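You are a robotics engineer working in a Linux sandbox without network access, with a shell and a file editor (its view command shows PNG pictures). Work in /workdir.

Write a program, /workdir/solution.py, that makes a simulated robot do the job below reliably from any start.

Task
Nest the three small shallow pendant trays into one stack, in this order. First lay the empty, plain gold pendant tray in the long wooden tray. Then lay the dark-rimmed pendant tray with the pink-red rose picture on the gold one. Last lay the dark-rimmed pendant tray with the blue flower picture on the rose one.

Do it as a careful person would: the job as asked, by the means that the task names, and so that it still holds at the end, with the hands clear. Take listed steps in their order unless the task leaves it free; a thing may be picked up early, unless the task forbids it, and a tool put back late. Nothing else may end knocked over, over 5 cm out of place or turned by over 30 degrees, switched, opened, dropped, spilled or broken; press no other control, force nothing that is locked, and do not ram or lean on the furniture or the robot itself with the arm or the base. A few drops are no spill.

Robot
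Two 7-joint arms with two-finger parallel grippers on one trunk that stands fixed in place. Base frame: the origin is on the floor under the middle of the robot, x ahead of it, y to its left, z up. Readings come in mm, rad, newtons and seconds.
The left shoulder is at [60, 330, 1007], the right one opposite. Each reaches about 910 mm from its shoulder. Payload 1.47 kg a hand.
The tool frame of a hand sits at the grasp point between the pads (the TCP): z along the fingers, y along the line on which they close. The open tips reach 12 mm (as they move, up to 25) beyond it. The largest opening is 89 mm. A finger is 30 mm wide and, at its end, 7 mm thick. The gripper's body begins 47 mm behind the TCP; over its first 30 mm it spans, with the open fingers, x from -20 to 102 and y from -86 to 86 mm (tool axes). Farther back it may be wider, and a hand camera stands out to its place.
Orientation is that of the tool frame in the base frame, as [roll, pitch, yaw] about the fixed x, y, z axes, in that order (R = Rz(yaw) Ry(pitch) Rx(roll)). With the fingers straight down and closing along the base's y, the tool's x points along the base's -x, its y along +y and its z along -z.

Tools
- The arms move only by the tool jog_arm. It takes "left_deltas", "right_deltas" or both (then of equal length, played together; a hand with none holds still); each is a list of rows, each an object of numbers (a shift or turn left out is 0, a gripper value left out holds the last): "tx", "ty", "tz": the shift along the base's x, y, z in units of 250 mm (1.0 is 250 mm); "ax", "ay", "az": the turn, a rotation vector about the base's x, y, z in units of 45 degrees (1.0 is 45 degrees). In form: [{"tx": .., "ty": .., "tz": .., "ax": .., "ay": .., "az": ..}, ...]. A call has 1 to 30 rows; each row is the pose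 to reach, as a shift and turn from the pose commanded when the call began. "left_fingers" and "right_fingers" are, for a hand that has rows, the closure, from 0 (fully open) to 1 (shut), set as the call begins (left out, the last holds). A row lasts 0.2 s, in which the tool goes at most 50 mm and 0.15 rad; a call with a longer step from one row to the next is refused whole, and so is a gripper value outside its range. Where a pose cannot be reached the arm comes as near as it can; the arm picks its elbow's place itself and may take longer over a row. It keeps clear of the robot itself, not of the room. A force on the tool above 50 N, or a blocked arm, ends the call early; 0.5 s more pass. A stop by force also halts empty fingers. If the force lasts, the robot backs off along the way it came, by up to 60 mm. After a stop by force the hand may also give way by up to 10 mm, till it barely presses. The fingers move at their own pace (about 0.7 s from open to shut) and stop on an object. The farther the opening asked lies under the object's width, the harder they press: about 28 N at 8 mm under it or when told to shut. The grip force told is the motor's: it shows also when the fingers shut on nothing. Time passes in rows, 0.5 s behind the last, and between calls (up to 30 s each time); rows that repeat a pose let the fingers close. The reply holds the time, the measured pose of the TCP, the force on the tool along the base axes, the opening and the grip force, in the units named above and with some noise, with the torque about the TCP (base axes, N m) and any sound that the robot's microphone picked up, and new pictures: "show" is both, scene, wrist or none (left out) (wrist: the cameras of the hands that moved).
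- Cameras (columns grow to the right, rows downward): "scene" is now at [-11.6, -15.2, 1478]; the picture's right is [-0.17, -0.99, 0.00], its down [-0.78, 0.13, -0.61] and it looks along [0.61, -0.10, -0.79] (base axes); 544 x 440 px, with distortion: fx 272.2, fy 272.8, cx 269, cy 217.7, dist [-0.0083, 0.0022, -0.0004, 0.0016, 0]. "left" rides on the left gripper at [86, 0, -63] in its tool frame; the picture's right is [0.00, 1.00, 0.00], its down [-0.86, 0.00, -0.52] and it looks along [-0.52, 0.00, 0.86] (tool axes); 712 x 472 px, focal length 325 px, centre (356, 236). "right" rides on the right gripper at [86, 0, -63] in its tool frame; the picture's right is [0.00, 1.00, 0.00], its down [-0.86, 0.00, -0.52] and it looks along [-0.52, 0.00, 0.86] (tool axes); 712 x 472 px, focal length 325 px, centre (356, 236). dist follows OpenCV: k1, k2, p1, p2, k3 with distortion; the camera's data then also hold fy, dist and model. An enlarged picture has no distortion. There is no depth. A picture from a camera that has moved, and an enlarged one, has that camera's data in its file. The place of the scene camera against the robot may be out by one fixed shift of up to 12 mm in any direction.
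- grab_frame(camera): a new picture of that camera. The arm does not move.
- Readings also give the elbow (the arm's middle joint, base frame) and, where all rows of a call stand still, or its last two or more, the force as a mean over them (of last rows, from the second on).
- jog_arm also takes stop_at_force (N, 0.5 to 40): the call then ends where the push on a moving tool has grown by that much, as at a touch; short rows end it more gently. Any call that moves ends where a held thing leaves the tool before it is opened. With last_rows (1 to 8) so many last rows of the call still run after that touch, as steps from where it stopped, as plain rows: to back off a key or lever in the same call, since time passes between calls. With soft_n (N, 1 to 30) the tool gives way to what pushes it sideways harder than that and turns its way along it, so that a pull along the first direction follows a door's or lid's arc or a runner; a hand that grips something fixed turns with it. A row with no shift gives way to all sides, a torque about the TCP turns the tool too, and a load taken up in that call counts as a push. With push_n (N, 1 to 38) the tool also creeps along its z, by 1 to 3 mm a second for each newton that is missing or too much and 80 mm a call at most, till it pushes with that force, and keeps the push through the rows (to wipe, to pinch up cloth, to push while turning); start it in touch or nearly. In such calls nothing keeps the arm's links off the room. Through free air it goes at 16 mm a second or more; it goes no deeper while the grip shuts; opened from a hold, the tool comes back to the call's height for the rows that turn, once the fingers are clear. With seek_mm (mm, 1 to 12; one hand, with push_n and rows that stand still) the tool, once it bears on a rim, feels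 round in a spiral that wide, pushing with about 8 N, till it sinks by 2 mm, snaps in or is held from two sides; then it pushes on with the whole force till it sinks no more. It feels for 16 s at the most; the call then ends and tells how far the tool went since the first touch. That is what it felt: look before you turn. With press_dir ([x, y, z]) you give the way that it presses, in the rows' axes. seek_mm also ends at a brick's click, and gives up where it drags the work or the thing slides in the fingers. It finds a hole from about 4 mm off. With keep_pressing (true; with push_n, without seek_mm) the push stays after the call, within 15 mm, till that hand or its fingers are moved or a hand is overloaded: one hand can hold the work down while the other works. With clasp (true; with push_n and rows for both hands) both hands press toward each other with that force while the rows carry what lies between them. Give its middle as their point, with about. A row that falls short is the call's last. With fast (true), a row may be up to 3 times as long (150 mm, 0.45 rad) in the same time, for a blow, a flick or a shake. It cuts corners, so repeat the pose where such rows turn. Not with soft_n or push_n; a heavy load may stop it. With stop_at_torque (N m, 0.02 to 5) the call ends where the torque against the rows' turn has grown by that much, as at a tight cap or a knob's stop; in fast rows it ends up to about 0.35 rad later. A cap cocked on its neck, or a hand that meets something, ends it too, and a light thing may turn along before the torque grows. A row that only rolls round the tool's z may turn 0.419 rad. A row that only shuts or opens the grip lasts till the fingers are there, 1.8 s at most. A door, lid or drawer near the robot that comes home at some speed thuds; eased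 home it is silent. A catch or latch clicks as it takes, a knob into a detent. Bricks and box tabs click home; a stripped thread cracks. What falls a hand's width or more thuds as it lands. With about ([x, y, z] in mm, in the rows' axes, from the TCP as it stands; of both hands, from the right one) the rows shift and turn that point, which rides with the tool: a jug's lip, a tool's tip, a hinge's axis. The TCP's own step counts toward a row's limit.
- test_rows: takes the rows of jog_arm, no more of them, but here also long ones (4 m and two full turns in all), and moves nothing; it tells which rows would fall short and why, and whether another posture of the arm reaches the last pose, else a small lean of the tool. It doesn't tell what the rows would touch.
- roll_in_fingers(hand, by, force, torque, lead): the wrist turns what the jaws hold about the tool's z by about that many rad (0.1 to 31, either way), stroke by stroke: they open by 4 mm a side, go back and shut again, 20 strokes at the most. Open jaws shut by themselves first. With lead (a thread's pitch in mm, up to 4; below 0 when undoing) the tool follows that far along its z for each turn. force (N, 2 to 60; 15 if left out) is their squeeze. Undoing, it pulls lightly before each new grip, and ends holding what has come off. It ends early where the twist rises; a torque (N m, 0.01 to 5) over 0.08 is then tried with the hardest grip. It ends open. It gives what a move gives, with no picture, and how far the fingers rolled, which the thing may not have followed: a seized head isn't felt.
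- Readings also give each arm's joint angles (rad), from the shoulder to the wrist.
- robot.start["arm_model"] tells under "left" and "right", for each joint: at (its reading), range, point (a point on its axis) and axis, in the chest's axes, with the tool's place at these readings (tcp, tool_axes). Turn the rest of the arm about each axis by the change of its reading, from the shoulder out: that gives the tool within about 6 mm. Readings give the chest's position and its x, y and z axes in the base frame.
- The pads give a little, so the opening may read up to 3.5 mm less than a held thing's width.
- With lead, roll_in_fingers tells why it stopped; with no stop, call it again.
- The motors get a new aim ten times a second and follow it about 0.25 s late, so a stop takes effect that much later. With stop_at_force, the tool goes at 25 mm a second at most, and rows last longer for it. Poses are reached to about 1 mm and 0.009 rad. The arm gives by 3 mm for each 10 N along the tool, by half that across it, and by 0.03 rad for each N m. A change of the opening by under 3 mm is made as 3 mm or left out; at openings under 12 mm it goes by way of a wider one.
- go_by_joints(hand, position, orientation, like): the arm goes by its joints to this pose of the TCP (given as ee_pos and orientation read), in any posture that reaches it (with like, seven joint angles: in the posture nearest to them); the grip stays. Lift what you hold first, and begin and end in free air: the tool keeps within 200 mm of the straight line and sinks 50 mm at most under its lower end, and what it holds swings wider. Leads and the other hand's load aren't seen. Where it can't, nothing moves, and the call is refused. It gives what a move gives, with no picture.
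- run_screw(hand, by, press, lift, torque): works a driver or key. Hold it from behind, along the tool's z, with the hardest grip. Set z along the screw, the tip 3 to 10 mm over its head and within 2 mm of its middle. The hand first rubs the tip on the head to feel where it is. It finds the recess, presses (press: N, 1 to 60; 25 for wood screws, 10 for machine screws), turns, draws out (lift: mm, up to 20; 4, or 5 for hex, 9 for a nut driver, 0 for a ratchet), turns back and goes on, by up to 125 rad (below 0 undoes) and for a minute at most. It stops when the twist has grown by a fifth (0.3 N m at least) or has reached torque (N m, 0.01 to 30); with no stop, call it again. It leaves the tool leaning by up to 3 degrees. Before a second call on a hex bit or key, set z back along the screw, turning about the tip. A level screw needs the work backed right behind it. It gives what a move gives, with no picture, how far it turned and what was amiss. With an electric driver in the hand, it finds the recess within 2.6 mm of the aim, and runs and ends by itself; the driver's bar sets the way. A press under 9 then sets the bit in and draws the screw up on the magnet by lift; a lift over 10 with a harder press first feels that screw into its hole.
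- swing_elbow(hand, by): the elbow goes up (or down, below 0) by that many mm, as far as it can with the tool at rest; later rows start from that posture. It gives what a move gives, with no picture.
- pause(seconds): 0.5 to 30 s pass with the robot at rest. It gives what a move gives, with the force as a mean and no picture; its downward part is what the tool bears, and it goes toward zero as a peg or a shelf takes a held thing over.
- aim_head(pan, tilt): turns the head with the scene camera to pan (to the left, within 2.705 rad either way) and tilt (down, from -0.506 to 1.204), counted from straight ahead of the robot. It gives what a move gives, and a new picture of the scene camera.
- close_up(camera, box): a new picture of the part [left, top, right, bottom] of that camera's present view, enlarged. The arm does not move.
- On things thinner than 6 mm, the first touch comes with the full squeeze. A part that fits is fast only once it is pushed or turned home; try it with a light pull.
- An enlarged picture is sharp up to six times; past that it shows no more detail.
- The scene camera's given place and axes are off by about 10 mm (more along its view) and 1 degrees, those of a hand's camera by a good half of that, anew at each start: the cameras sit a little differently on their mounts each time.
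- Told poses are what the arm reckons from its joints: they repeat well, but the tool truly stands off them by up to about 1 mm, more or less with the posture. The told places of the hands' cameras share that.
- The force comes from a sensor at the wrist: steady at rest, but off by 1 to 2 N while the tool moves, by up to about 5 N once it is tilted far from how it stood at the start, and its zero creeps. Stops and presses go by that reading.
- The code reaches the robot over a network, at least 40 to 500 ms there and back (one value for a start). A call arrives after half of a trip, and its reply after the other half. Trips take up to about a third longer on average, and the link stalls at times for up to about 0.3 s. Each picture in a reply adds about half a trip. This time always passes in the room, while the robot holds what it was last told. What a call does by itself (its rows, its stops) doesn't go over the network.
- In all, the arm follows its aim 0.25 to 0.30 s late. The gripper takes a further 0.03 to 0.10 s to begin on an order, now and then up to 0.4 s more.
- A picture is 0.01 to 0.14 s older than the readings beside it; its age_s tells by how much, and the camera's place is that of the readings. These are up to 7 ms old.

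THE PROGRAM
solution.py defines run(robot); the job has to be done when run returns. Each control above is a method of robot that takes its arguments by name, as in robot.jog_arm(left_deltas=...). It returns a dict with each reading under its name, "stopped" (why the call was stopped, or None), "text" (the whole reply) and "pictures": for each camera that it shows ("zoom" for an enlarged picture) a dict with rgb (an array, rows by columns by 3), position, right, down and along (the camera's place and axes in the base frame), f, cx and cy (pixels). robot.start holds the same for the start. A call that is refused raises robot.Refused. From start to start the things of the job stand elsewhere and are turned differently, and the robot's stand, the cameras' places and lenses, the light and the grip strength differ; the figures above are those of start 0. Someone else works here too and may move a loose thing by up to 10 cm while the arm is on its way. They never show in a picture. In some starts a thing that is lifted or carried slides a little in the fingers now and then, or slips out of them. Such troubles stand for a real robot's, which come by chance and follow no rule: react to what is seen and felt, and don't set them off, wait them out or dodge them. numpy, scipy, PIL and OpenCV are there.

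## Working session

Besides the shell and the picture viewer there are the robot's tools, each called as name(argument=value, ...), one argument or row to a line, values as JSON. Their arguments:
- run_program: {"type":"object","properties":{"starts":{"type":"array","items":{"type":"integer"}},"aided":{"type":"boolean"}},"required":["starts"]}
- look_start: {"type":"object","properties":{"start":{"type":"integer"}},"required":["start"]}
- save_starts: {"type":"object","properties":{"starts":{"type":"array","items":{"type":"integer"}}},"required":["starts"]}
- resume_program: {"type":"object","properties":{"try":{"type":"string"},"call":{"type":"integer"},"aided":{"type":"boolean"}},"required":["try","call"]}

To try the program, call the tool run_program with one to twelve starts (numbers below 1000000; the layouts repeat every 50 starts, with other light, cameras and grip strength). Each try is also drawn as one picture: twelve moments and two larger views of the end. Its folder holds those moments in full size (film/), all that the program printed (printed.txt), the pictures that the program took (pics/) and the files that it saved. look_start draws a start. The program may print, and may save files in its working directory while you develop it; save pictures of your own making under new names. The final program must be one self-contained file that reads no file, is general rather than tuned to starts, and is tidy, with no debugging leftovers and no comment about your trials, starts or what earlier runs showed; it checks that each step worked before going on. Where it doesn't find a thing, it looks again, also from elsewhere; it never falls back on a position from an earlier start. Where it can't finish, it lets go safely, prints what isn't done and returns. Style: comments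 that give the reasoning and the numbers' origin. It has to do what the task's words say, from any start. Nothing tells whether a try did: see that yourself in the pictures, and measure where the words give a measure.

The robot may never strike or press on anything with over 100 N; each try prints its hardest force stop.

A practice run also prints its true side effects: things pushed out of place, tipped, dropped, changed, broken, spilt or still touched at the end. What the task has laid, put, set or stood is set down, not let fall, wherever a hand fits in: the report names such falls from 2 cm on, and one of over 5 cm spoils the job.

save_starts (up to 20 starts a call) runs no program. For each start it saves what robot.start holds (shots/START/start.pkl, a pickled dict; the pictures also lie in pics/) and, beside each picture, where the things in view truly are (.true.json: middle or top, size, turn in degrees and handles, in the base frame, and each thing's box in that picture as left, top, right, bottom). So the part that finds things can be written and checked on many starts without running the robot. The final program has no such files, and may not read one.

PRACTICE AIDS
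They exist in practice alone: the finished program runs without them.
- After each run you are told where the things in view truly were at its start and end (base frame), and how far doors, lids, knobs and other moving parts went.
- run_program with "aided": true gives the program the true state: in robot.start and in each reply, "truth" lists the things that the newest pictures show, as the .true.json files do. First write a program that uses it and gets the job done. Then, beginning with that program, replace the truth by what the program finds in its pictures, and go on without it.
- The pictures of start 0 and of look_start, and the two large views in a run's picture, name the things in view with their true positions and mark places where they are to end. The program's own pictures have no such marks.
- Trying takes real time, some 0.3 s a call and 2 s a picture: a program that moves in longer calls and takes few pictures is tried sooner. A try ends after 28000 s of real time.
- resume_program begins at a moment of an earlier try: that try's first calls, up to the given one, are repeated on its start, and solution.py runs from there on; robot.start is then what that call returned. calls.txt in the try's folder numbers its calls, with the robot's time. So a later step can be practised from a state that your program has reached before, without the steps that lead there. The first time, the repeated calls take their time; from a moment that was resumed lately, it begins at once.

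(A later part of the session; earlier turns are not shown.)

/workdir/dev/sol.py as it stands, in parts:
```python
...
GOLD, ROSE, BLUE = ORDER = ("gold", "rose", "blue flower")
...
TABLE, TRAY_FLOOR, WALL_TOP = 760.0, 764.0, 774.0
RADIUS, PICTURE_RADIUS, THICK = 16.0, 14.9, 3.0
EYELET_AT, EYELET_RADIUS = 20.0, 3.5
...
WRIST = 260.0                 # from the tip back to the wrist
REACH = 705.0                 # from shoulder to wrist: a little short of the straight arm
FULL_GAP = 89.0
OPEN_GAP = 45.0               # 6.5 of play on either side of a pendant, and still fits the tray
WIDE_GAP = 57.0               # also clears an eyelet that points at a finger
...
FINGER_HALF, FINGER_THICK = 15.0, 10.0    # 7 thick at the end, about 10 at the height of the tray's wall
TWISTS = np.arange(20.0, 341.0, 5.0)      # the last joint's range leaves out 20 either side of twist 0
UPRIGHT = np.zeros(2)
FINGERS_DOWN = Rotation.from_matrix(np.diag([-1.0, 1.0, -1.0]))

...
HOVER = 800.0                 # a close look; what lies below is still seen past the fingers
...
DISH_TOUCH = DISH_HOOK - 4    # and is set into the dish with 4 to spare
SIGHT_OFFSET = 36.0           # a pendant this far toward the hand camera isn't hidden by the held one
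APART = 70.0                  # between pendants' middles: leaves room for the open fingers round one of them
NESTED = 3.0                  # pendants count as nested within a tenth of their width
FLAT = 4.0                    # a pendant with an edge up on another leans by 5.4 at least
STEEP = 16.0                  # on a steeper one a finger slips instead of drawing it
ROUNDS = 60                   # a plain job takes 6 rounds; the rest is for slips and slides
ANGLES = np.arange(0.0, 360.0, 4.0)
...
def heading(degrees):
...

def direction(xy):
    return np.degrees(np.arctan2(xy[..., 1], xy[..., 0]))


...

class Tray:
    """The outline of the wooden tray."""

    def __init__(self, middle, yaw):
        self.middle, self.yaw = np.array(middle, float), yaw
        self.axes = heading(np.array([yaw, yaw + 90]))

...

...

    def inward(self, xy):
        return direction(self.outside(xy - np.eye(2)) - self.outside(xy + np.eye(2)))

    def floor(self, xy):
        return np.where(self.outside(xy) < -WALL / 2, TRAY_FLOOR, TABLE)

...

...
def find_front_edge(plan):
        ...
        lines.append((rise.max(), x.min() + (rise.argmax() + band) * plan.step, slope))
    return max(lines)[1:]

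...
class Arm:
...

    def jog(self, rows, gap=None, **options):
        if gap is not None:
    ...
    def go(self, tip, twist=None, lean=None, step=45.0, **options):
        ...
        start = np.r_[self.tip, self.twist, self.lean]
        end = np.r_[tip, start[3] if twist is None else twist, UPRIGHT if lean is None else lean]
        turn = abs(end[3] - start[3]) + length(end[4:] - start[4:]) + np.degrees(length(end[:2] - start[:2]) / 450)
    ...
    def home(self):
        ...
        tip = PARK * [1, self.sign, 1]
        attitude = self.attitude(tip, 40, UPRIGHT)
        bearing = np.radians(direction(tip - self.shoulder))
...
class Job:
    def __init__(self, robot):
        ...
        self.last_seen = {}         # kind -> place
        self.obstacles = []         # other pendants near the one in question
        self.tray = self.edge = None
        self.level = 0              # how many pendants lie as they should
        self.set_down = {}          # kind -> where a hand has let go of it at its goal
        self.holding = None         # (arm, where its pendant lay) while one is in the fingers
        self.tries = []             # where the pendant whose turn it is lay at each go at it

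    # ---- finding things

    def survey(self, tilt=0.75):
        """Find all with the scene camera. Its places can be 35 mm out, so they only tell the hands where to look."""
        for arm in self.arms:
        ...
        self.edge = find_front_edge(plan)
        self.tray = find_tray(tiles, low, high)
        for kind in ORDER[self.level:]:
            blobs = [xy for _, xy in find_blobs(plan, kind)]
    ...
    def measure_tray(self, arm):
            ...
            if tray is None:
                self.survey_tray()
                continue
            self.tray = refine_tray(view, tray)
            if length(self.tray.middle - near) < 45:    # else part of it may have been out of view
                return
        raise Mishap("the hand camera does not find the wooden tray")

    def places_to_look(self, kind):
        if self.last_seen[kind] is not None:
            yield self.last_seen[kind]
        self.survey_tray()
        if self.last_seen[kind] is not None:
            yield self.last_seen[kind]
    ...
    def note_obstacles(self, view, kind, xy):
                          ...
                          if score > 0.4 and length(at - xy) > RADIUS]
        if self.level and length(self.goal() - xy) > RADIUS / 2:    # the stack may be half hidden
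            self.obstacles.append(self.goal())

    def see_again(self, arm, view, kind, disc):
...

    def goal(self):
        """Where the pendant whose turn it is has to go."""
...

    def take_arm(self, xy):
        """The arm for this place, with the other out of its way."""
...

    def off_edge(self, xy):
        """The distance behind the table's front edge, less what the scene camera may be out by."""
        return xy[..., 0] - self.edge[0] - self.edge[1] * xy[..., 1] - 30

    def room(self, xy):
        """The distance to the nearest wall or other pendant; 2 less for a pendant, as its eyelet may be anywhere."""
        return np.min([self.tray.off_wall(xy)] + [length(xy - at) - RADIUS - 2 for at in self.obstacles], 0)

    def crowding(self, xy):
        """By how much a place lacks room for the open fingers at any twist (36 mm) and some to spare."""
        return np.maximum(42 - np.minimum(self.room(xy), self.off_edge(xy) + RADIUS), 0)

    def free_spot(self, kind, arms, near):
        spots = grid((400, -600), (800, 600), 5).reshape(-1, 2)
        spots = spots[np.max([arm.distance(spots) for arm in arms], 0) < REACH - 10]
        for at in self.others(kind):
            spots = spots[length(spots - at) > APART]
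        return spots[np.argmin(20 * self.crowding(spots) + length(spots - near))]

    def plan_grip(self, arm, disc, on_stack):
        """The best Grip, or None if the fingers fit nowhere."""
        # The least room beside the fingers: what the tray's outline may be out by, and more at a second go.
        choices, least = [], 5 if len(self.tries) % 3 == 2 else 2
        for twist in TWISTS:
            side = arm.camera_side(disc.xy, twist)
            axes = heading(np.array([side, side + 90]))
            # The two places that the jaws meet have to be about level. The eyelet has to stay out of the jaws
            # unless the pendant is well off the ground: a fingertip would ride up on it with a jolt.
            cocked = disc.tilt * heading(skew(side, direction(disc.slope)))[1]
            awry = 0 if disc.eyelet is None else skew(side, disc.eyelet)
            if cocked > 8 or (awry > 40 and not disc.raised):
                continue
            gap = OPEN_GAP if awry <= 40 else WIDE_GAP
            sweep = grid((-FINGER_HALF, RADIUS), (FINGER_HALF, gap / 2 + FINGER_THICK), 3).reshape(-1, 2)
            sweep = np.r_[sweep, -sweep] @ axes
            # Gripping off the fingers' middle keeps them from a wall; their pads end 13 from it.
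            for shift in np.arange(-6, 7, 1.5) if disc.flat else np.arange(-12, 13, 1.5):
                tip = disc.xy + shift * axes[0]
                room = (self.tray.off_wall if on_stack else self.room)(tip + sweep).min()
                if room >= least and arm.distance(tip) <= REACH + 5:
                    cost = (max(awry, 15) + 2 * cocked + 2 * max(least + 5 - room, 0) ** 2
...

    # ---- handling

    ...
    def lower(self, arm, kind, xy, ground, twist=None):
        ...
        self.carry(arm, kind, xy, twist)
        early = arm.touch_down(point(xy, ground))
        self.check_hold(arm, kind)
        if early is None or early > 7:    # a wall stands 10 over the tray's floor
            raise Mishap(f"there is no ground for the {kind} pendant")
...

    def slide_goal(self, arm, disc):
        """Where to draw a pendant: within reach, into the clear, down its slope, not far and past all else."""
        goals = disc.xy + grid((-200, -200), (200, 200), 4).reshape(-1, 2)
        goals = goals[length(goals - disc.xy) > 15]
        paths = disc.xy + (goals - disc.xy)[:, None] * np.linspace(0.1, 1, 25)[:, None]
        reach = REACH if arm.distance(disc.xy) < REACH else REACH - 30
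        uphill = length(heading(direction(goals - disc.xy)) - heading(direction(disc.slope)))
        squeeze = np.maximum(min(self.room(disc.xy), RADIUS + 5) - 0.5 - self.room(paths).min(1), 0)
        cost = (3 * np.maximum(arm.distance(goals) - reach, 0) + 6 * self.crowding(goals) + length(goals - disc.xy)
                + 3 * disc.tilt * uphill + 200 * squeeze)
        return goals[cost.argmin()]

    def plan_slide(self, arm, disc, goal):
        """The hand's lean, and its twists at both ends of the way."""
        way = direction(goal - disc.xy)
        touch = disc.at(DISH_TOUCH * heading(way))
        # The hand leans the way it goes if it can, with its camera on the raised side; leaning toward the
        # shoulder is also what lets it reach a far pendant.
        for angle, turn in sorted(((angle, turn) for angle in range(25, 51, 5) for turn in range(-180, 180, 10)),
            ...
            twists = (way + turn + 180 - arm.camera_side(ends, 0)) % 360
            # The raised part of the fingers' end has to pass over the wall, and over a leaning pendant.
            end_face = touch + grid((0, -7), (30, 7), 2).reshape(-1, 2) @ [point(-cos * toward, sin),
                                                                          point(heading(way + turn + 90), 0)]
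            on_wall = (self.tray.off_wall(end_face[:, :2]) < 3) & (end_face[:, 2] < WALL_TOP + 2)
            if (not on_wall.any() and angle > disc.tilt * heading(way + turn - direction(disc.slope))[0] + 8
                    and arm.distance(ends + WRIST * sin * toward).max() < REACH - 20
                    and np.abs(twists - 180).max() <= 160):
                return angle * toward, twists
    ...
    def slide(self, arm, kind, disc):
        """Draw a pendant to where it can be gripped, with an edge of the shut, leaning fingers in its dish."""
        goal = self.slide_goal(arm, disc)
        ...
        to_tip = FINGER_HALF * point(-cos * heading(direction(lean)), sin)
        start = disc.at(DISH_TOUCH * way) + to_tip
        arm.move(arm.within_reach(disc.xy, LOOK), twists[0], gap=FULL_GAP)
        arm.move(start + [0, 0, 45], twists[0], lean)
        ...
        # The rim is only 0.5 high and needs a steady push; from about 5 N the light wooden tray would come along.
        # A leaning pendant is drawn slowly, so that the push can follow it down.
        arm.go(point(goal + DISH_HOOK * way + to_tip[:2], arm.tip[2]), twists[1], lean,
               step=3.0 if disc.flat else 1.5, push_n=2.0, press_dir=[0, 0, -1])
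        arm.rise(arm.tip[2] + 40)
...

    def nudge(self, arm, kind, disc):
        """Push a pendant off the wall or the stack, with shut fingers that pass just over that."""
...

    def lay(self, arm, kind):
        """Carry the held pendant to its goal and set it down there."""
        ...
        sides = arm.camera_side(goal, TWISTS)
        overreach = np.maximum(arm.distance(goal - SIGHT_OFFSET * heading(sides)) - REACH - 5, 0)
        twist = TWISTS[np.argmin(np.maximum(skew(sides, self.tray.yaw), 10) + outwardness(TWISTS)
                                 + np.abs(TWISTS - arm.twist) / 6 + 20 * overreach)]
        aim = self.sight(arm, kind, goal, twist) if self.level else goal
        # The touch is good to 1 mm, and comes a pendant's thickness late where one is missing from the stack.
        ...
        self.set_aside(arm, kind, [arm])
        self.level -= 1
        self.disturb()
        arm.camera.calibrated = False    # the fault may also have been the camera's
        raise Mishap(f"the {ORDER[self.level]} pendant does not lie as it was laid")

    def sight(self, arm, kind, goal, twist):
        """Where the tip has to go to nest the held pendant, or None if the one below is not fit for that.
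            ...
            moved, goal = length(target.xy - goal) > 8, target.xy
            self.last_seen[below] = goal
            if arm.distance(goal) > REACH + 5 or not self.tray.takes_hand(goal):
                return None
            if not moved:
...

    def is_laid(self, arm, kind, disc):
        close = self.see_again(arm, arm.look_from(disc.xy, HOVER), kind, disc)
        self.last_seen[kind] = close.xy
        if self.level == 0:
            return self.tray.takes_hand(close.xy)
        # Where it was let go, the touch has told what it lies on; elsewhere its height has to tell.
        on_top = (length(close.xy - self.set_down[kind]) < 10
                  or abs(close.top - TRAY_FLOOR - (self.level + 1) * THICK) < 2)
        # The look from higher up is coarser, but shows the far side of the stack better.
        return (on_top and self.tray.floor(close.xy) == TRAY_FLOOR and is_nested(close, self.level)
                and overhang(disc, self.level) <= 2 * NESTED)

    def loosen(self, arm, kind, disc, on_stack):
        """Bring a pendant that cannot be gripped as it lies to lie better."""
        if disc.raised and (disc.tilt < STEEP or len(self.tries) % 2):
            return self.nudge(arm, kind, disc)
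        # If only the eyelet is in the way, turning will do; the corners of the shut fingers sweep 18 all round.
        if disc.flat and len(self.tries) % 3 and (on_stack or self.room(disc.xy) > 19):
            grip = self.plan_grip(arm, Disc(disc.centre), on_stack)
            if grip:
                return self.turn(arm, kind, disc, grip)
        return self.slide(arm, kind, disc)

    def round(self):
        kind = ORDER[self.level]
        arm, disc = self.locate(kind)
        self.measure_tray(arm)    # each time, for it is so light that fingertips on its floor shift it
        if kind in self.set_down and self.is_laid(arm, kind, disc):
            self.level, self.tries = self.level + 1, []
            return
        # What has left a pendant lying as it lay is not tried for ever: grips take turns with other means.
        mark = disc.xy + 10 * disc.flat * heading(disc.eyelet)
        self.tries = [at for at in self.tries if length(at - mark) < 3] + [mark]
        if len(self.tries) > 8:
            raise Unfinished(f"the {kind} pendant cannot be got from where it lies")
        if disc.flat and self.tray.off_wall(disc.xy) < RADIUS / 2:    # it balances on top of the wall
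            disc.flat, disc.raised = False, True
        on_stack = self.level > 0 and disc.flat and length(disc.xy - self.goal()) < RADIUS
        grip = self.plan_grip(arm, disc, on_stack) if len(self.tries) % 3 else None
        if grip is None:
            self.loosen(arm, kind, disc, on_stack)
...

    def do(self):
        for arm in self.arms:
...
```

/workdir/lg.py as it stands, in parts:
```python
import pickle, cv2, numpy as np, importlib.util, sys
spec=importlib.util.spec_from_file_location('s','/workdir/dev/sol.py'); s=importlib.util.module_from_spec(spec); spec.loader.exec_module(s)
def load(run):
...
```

```bash
cd /workdir && cp dev/sol.py dev/sol_v3.py && python - <<'E'
s=open('dev/sol.py').read()
def rep(a,b,n=1):
    global s
    assert s.count(a)==n,(s.count(a),a)
    s=s.replace(a,b)
def between(a,b,new):
    global s
    i=s.index(a); j=s.index(b,i); s=s[:i]+new+s[j:]

rep('''REACH = 705.0                 # from shoulder to wrist: a little short of the straight arm
''','''REACH = 705.0                 # from shoulder to wrist, as planned for; the arm is straight at 721
STRETCH = 716.0               # beyond this the hand leans back toward the shoulder
''')
rep('''UPRIGHT = np.zeros(2)
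''','')
rep('''SIGHT_OFFSET = 36.0           # a pendant this far toward the hand camera isn't hidden by the held one
''','''SIGHT_OFFSET = 52.0           # the stack is sighted this far toward the hand camera: in full view, eyelets apart
''')
rep('''STEEP = 16.0                  # on a steeper one a finger slips instead of drawing it
''','''STEEP = 16.0                  # a steeper one has its middle a whole thickness off the ground
''')
between('    def inward(self, xy):','    def floor(self, xy):','''    def carried(self, xy, before):
        """Where a place in the tray is now, if it was at xy when the tray lay as before."""
        turn = (self.yaw - before.yaw + 90) % 180 - 90
        return self.middle + (xy - before.middle) @ square_axes(turn)

''')
rep('''def direction(xy):''','''def square_axes(degrees):
    return heading(np.array([degrees, degrees + 90]))


def direction(xy):''')
rep('''        self.axes = heading(np.array([yaw, yaw + 90]))''','''        self.axes = square_axes(yaw)''')
rep('''class Tray:
''','''def finger_sweep(side, gap, step=3):
    """The ground that the fingers pass over from this gap to a pendant's rim, counted from the tip."""
    sweep = grid((-FINGER_HALF, RADIUS), (FINGER_HALF, gap / 2 + FINGER_THICK), step).reshape(-1, 2)
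    return np.r_[sweep, -sweep] @ square_axes(side)


class Tray:
''')

# arm
rep('''    def jog(self, rows, gap=None, **options):''','''    def least_lean(self, xy):
        angle = np.degrees(np.arcsin(np.clip((self.distance(xy) - STRETCH) / WRIST, 0, 0.5)))
        return angle * heading(direction(self.shoulder[:2] - xy[:2]))

    def jog(self, rows, gap=None, **options):''')
rep('''UPRIGHT if lean is None else lean]''','''self.least_lean(tip) if lean is None else lean]''')
rep('''self.attitude(tip, 40, UPRIGHT)''','''self.attitude(tip, 40, (0, 0))''')

# job state
between('        self.obstacles = []  ','    # ---- finding things','''        self.obstacles = []         # other pendants near the one in question
        self.tray = None
        self.edge = None            # the table's front edge: x at y = 0, and slope
        self.surveyed = False       # whether tray and edge are still as the scene camera told them
        self.pin = None             # (the goal, how the tray lay then)
        self.level = 0              # how many pendants lie as they should
        self.set_down = {}          # kind -> where a hand has let go of it at its goal
        self.holding = None         # (arm, where its pendant lay) while one is in the fingers
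        self.tried = []             # where the pendant whose turn it is lay at each go at it

''')
rep('''        self.tray = find_tray(tiles, low, high)
''','''        self.tray, self.surveyed = find_tray(tiles, low, high), True
''')
rep('''            self.tray = refine_tray(view, tray)
            if length(self.tray.middle - near) < 45:    # else part of it may have been out of view
                return
''','''            self.tray = refine_tray(view, tray)
            shift = self.tray.middle - near
            if self.surveyed and length(shift) < 60:    # the scene camera's error is the same at the edge
                self.edge[0] += shift[0]
            self.surveyed = False
            if length(shift) < 45:    # else part of it may have been out of view
                if self.level == 0 and length(self.goal() - self.pin[0]) > 10:
                    self.choose_goal()
                return
''')
rep('''    return max(lines)[1:]''','''    return np.array(max(lines)[1:])''')
rep('''        if self.level and length(self.goal() - xy) > RADIUS / 2:    # the stack may be half hidden
            self.obstacles.append(self.goal())
''','')
between('    def goal(self):','    def take_arm(self, xy):','''    def choose_goal(self):
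        """Near the tray's middle and clear of the other pendants; within reach of an arm, or better of both."""
        offsets = grid((-90, -10), (90, 10), 5).reshape(-1, 2)    # where the open fingers fit, with 7 to spare
        spots = self.tray.middle + offsets @ self.tray.axes
        nearer, farther = np.sort([arm.distance(spots) for arm in self.arms], 0)
        cost = (np.abs(offsets) @ [1, 4] + 10 * np.maximum(nearer - REACH + 15, 0) + 60 * (farther > REACH - 5)
                + 10 * np.maximum(RADIUS - self.off_edge(spots), 0))
        for at in self.others(GOLD):
            cost += 20 * (self.tray.outside(at) < 0) * np.maximum(APART - length(spots - at), 0)
        self.pin = spots[cost.argmin()], self.tray

    def goal(self):
        """Where the pendant whose turn it is has to go. That place moves with the tray."""
        return self.tray.carried(*self.pin)

    def can_lay(self, arm):
        """Whether this arm reaches the goal, or else comes nearest to that."""
        goal = self.goal()
        return arm.distance(goal) <= max(STRETCH, min(other.distance(goal) for other in self.arms) + 10)

    def arm_for(self, xy):
        """One that can take a pendant from this place to the goal, else the nearer; rather the one at work."""
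        return min(self.arms, key=lambda arm: (arm.distance(xy) > REACH or not self.can_lay(arm),
                                               arm.distance(xy) + 60 * arm.parked * (arm.distance(xy) < REACH)))

''')
between('    def off_edge(self, xy):','    # ---- handling','''    def off_edge(self, xy):
        """The distance behind the table's front edge, less the 10 that this may be out by."""
        return xy[..., 0] - self.edge[0] - self.edge[1] * xy[..., 1] - 10

    def clearances(self, xy):
        """The distances to the wall and to each other pendant; 2 less for those, as their eyelets may be anywhere."""
        pendants = self.obstacles + [self.goal()] * (self.level > 0)    # the stack may be half hidden
        return np.array([self.tray.off_wall(xy)] + [length(xy - at) - RADIUS - 2 for at in pendants])

    def room(self, xy):
        return self.clearances(xy).min(0)

    def crowding(self, xy):
        """By how much a place lacks room for the open fingers at any twist (36 mm) and some to spare."""
        return np.maximum(42 - np.minimum(self.room(xy), self.off_edge(xy) + RADIUS), 0)

    def free_spot(self, kind, arms, near):
        spots = grid((400, -600), (800, 600), 5).reshape(-1, 2)
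        spots = spots[np.max([arm.distance(spots) for arm in arms], 0) < REACH - 10]
        for at in self.others(kind) + [self.goal()] * (kind != GOLD):
            spots = spots[length(spots - at) > APART]
        return spots[np.argmin(20 * self.crowding(spots) + length(spots - near))]

    def plan_grip(self, arm, disc, on_stack, least):
        """The best Grip that leaves at least so much room beside the fingers, or None."""
        choices = []
        for twist in TWISTS:
            side = arm.camera_side(disc.xy, twist)
            # The two places that the jaws meet have to be about level. The eyelet has to stay out of the jaws
            # unless the pendant is well off the ground: a fingertip would ride up on it with a jolt.
            cocked = disc.tilt * heading(skew(side, direction(disc.slope)))[1]
            awry = 0 if disc.eyelet is None else skew(side, disc.eyelet)
            if cocked > 8 or (awry > 40 and not disc.raised):
                continue
            gap = OPEN_GAP if awry <= 40 else WIDE_GAP
            sweep = finger_sweep(side, gap)
            # Gripping off the fingers' middle keeps them from a wall; their pads end 13 from it.
            for shift in np.arange(-6, 7, 1.5) if disc.flat else np.arange(-12, 13, 1.5):
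                tip = disc.xy + shift * heading(side)
                room = (self.tray.off_wall if on_stack else self.room)(tip + sweep).min()
                if room >= least and arm.distance(tip) <= STRETCH:
                    cost = (max(awry, 15) + 2 * cocked + 2 * max(least + 5 - room, 0) ** 2
                            + shift ** 2 / (2 if disc.flat else 6) + outwardness(twist))
                    choices.append((cost, Grip(tip, twist, gap, self.tray.floor(tip + sweep).max())))
        return min(choices, key=lambda choice: choice[0])[1] if choices else None

''')
rep('''        early = arm.touch_down(point(xy, ground))
        self.check_hold(arm, kind)
''','''        early = arm.touch_down(point(xy, ground + RADIUS * np.sin(np.radians(length(arm.least_lean(xy))))))
        self.check_hold(arm, kind)
''')
between('    def slide_goal(self, arm, disc):','    def plan_slide(','''    def slide_goal(self, arm, disc):
        """Where to draw a pendant: not far, within reach, to where the fingers fit, and not into anything."""
        goals = disc.xy + grid((-200, -200), (200, 200), 4).reshape(-1, 2)
        goals = goals[length(goals - disc.xy) > 15]
        paths = disc.xy + (goals - disc.xy)[:, None] * np.linspace(0.1, 1, 25)[:, None]
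        needed = np.minimum(self.clearances(disc.xy), RADIUS + 5) - 0.5
        squeeze = np.maximum(needed[:, None] - self.clearances(paths).min(-1), 0).sum(0)
        fit = np.max([self.room(goals[:, None] + finger_sweep(side, OPEN_GAP, 7.5)).min(1)
                      for side in self.tray.yaw + np.arange(0, 180, 15)], 0)
        tight = np.maximum([8 - fit, RADIUS + 6 - self.room(goals), RADIUS + 10 - self.off_edge(goals)], 0).sum(0)
        beyond = arm.distance(goals) - REACH
        cost = (length(goals - disc.xy) + 3 * np.maximum(beyond + 20, 0) + 10 * np.maximum(beyond, 0)
                + 200 * squeeze + 20 * tight + 3 * self.crowding(goals))
        for at in self.tried:
            cost += 10 * np.maximum(20 - length(goals - at), 0)
        return goals[cost.argmin()]

''')
rep('''        touch = disc.at(DISH_TOUCH * heading(way))
''','''        touch = disc.centre + point(DISH_TOUCH * heading(way), 0)
''')
rep('''            # The raised part of the fingers' end has to pass over the wall, and over a leaning pendant.
''','''            # The raised part of the fingers' end has to pass over the wall.
''')
rep('''            if (not on_wall.any() and angle > disc.tilt * heading(way + turn - direction(disc.slope))[0] + 8
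                    and arm.distance(ends + WRIST * sin * toward).max() < REACH - 20
''','''            if (not on_wall.any() and arm.distance(ends + WRIST * sin * toward).max() < REACH - 20
''')
rep('''        """Draw a pendant to where it can be gripped, with an edge of the shut, leaning fingers in its dish."""''',
    '''        """Draw a flat pendant to where it can be gripped, with an edge of the shut, leaning fingers in its dish."""''')
rep('''        start = disc.at(DISH_TOUCH * way) + to_tip
''','''        start = disc.centre + point(DISH_TOUCH * way, 0) + to_tip
''')
rep('''        # A leaning pendant is drawn slowly, so that the push can follow it down.
''','')
rep('''               step=3.0 if disc.flat else 1.5, push_n''','''               step=3.0, push_n''')
between('    def nudge(self, arm, kind, disc):','    def lay(self, arm, kind):','''    def nudge(self, arm, disc):
        """Push a pendant off the wall or the stack, with shut fingers that pass just over that.

        Pressed on, as for a slide, a leaning pendant sticks and takes the wooden tray along.
        """
        turns = np.arange(-40, 41, 10) if disc.tilt > FLAT else np.arange(-180, 180, 10)    # from downhill
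        ways = direction(disc.slope) + turns
        way = ways[np.argmin(self.crowding(disc.xy + 20 * heading(ways)) + (disc.tilt > FLAT) * np.abs(turns) / 10)]
        # From behind the eyelet, till the fingers' face is past where the pendant's middle was.
        behind = EYELET_AT + EYELET_RADIUS + 5 + FINGER_THICK
        start, end = disc.xy - np.outer([behind, 3], heading(way))
        track = grid((-FINGER_THICK, -FINGER_HALF), (behind + FINGER_THICK, FINGER_HALF), 3) @ square_axes(way)
        over_wall = self.tray.off_wall(start + track).min() < 2
        height = (WALL_TOP if over_wall else TRAY_FLOOR + self.level * THICK) + 0.2    # shut, the tips are 1 short
        twist = TWISTS[np.argmin(skew(arm.camera_side(start, TWISTS), way + 90) + outwardness(TWISTS))]
        arm.move(arm.within_reach(start, LOOK), twist)
        arm.move(point(start, HOVER), gap=0.0)
        arm.move(point(start, height), step=3.0, stop_at_force=2.0)
        arm.settle(point(start, height))
        self.disturb()
        arm.go(point(end, height), step=2.0, stop_at_force=2.0)

''')
rep('''        overreach = np.maximum(arm.distance(goal - SIGHT_OFFSET * heading(sides)) - REACH - 5, 0)
        twist = TWISTS[np.argmin(np.maximum(skew(sides, self.tray.yaw), 10) + outwardness(TWISTS)
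                                 + np.abs(TWISTS - arm.twist) / 6 + 20 * overreach)]
''','''        stands = goal - SIGHT_OFFSET * heading(sides)
        awkward = 2 * np.maximum(arm.distance(stands) - STRETCH, 0) + np.maximum(self.tray.outside(stands) + 45, 0)
        twist = TWISTS[np.argmin(np.maximum(skew(sides, self.tray.yaw), 10) + outwardness(TWISTS)
                                 + np.abs(TWISTS - arm.twist) / 6 + (self.level > 0) * awkward)]
''')
rep('''        self.level -= 1
        self.disturb()
''','''        self.level -= 1
        self.last_seen[ORDER[self.level]], self.tried = self.goal(), []
        self.disturb()
        if self.level == 0:
            self.choose_goal()
''')
rep('''            self.last_seen[below] = goal
            if arm.distance(goal) > REACH + 5 or not self.tray.takes_hand(goal):
''','''            self.pin = goal, self.tray
            if not self.tray.takes_hand(goal):
''')
between('    def is_laid(self, arm, kind, disc):','    def do(self):','''    def is_laid(self, arm, kind, disc):
        arm.move(point(disc.xy, HOVER))
        close = self.see_again(arm, arm.camera.grab(), kind, disc)
        self.last_seen[kind] = close.xy
        if self.level == 0:
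            return self.tray.takes_hand(close.xy)
        # Where it was let go, the touch has told what it lies on; elsewhere its height has to tell.
        on_top = length(close.xy - self.set_down[kind]) < 10 or self.lies_high(close)
        # The look from higher up is coarser, but shows the far side of the stack better.
        return (on_top and self.tray.floor(close.xy) == TRAY_FLOOR and is_nested(close, self.level)
                and overhang(disc, self.level) <= 2 * NESTED)

    def lies_high(self, disc):
        """Whether a pendant is nearer to the height of its place in the stack than to one below."""
        return disc.top > TRAY_FLOOR + (self.level + 0.5) * THICK

    def count_go(self, disc):
        """Which go this is at the pendant as it lies now; the mark shifts with both its place and its turn."""
        mark = disc.xy + 10 * disc.flat * heading(disc.eyelet)
        self.tried.append(mark)
        return sum(length(at - mark) < 3 for at in self.tried)

    def round(self):
        kind = ORDER[self.level]
        arm, disc = self.locate(kind)
        self.measure_tray(arm)    # each time, for it is so light that fingertips on its floor shift it
        if kind in self.set_down and self.is_laid(arm, kind, disc):
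            self.level, self.pin, self.tried = self.level + 1, (self.last_seen[kind], self.tray), []
            return
        if disc.tilt < 2 * FLAT and self.room(disc.xy) > 30:    # with nothing to lean on, that is glare on gold
            disc.flat = True
        if disc.flat and self.tray.off_wall(disc.xy) < RADIUS / 2:    # it balances on top of the wall
            disc.flat, disc.raised = False, True
        go = self.count_go(disc)
        if go > 8:
            raise Unfinished(f"the {kind} pendant cannot be got from where it lies")
        # A grip that is too high only misses, but one too low takes the stack along: in doubt, high comes first.
        signs = [length(disc.xy - self.goal()) < RADIUS, self.lies_high(disc)]
        on_stack = self.level > 0 and disc.flat and sum(signs) >= min(go, 2)
        # Two grips, the second with more room than the 2 that the tray's outline may be out by, then other means.
        least = (np.inf, 2, 5)[go % 3]
        grip = self.plan_grip(arm, disc, on_stack, least)
        if grip:
            self.pick_up(arm, kind, disc, grip, self.level if on_stack else 0)
            if disc.flat and self.can_lay(arm):
                self.lay(arm, kind)
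            else:    # for the other hand, or to be gripped anew once it lies flat
                self.set_aside(arm, kind, self.arms if disc.flat else [arm])
        elif on_stack or not disc.flat:
            self.nudge(arm, disc)
        elif self.room(disc.xy) > 19 and (grip := self.plan_grip(arm, Disc(disc.centre), False, least)):
            self.turn(arm, kind, disc, grip)    # only the eyelet is in the way, and the shut fingers (18) fit
        else:
            self.slide(arm, kind, disc)

''')
rep('''        self.survey_tray()
        for _ in range(ROUNDS):''','''        self.survey_tray()
        self.choose_goal()
        for _ in range(ROUNDS):''')
open('dev/sol.py','w').write(s)
E
awk 'length>120' dev/sol.py; grep -n "tries\|UPRIGHT" dev/sol.py; cat > simgoal.py <<'E'
import numpy as np,pickle,lg,time
from lg import s
class R: start=pickle.load(open('shots/0/start.pkl','rb'))
rng=np.random.default_rng(0); rows=[]
for i in range(1500):
    j=s.Job(R); sh=rng.choice([0,50,100]); j.edge=np.array([467.+sh,0])
    j.tray=s.Tray([rng.uniform(570,715)+sh,rng.uniform(-110,230)],rng.uniform(0,180))
    if min(a.distance(j.tray.middle) for a in j.arms)>790: continue
    if (j.tray.middle[0]-abs(j.tray.axes[:,0])@s.TRAY_HALF)<j.edge[0]-10: continue
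    j.choose_goal(); g=j.goal(); off=abs((g-j.tray.middle)@j.tray.axes.T)
    both=all(j.can_lay(a) for a in j.arms); cr=0
    if not both:
        far=max(j.arms,key=lambda a:a.distance(g)); sp=j.free_spot(s.ROSE,j.arms,np.array([620.+sh,far.sign*300])); cr=j.crowding(sp)
    rows.append((off[0],off[1],min(a.distance(g) for a in j.arms),both,cr))
A=np.array(rows,float); print(len(A)); 
for k,n in enumerate(('along','across','dist','both','relay crowding')): print(n,np.percentile(A[:,k],[25,50,75,90,95,99,100]).round(1),A[:,k].mean().round(2))
j.last_seen={}; d=s.Disc([760,-100,763]); t=time.time(); print(j.slide_goal(j.arms[1],d),time.time()-t)
E
python simgoal.py
```

```text
1321
along [ 0. 10. 55. 90. 90. 90. 90.] 28.44
across [ 0.  0.  0. 10. 10. 10. 10.] 1.35
dist [640.2 676.7 689.  691.9 707.1 745.4 775.4] 663.07
both [0. 0. 1. 1. 1. 1. 1.] 0.34
relay crowding [0. 0. 0. 0. 0. 0. 8.] 0.01
[676. -16.] 0.4448094367980957
```

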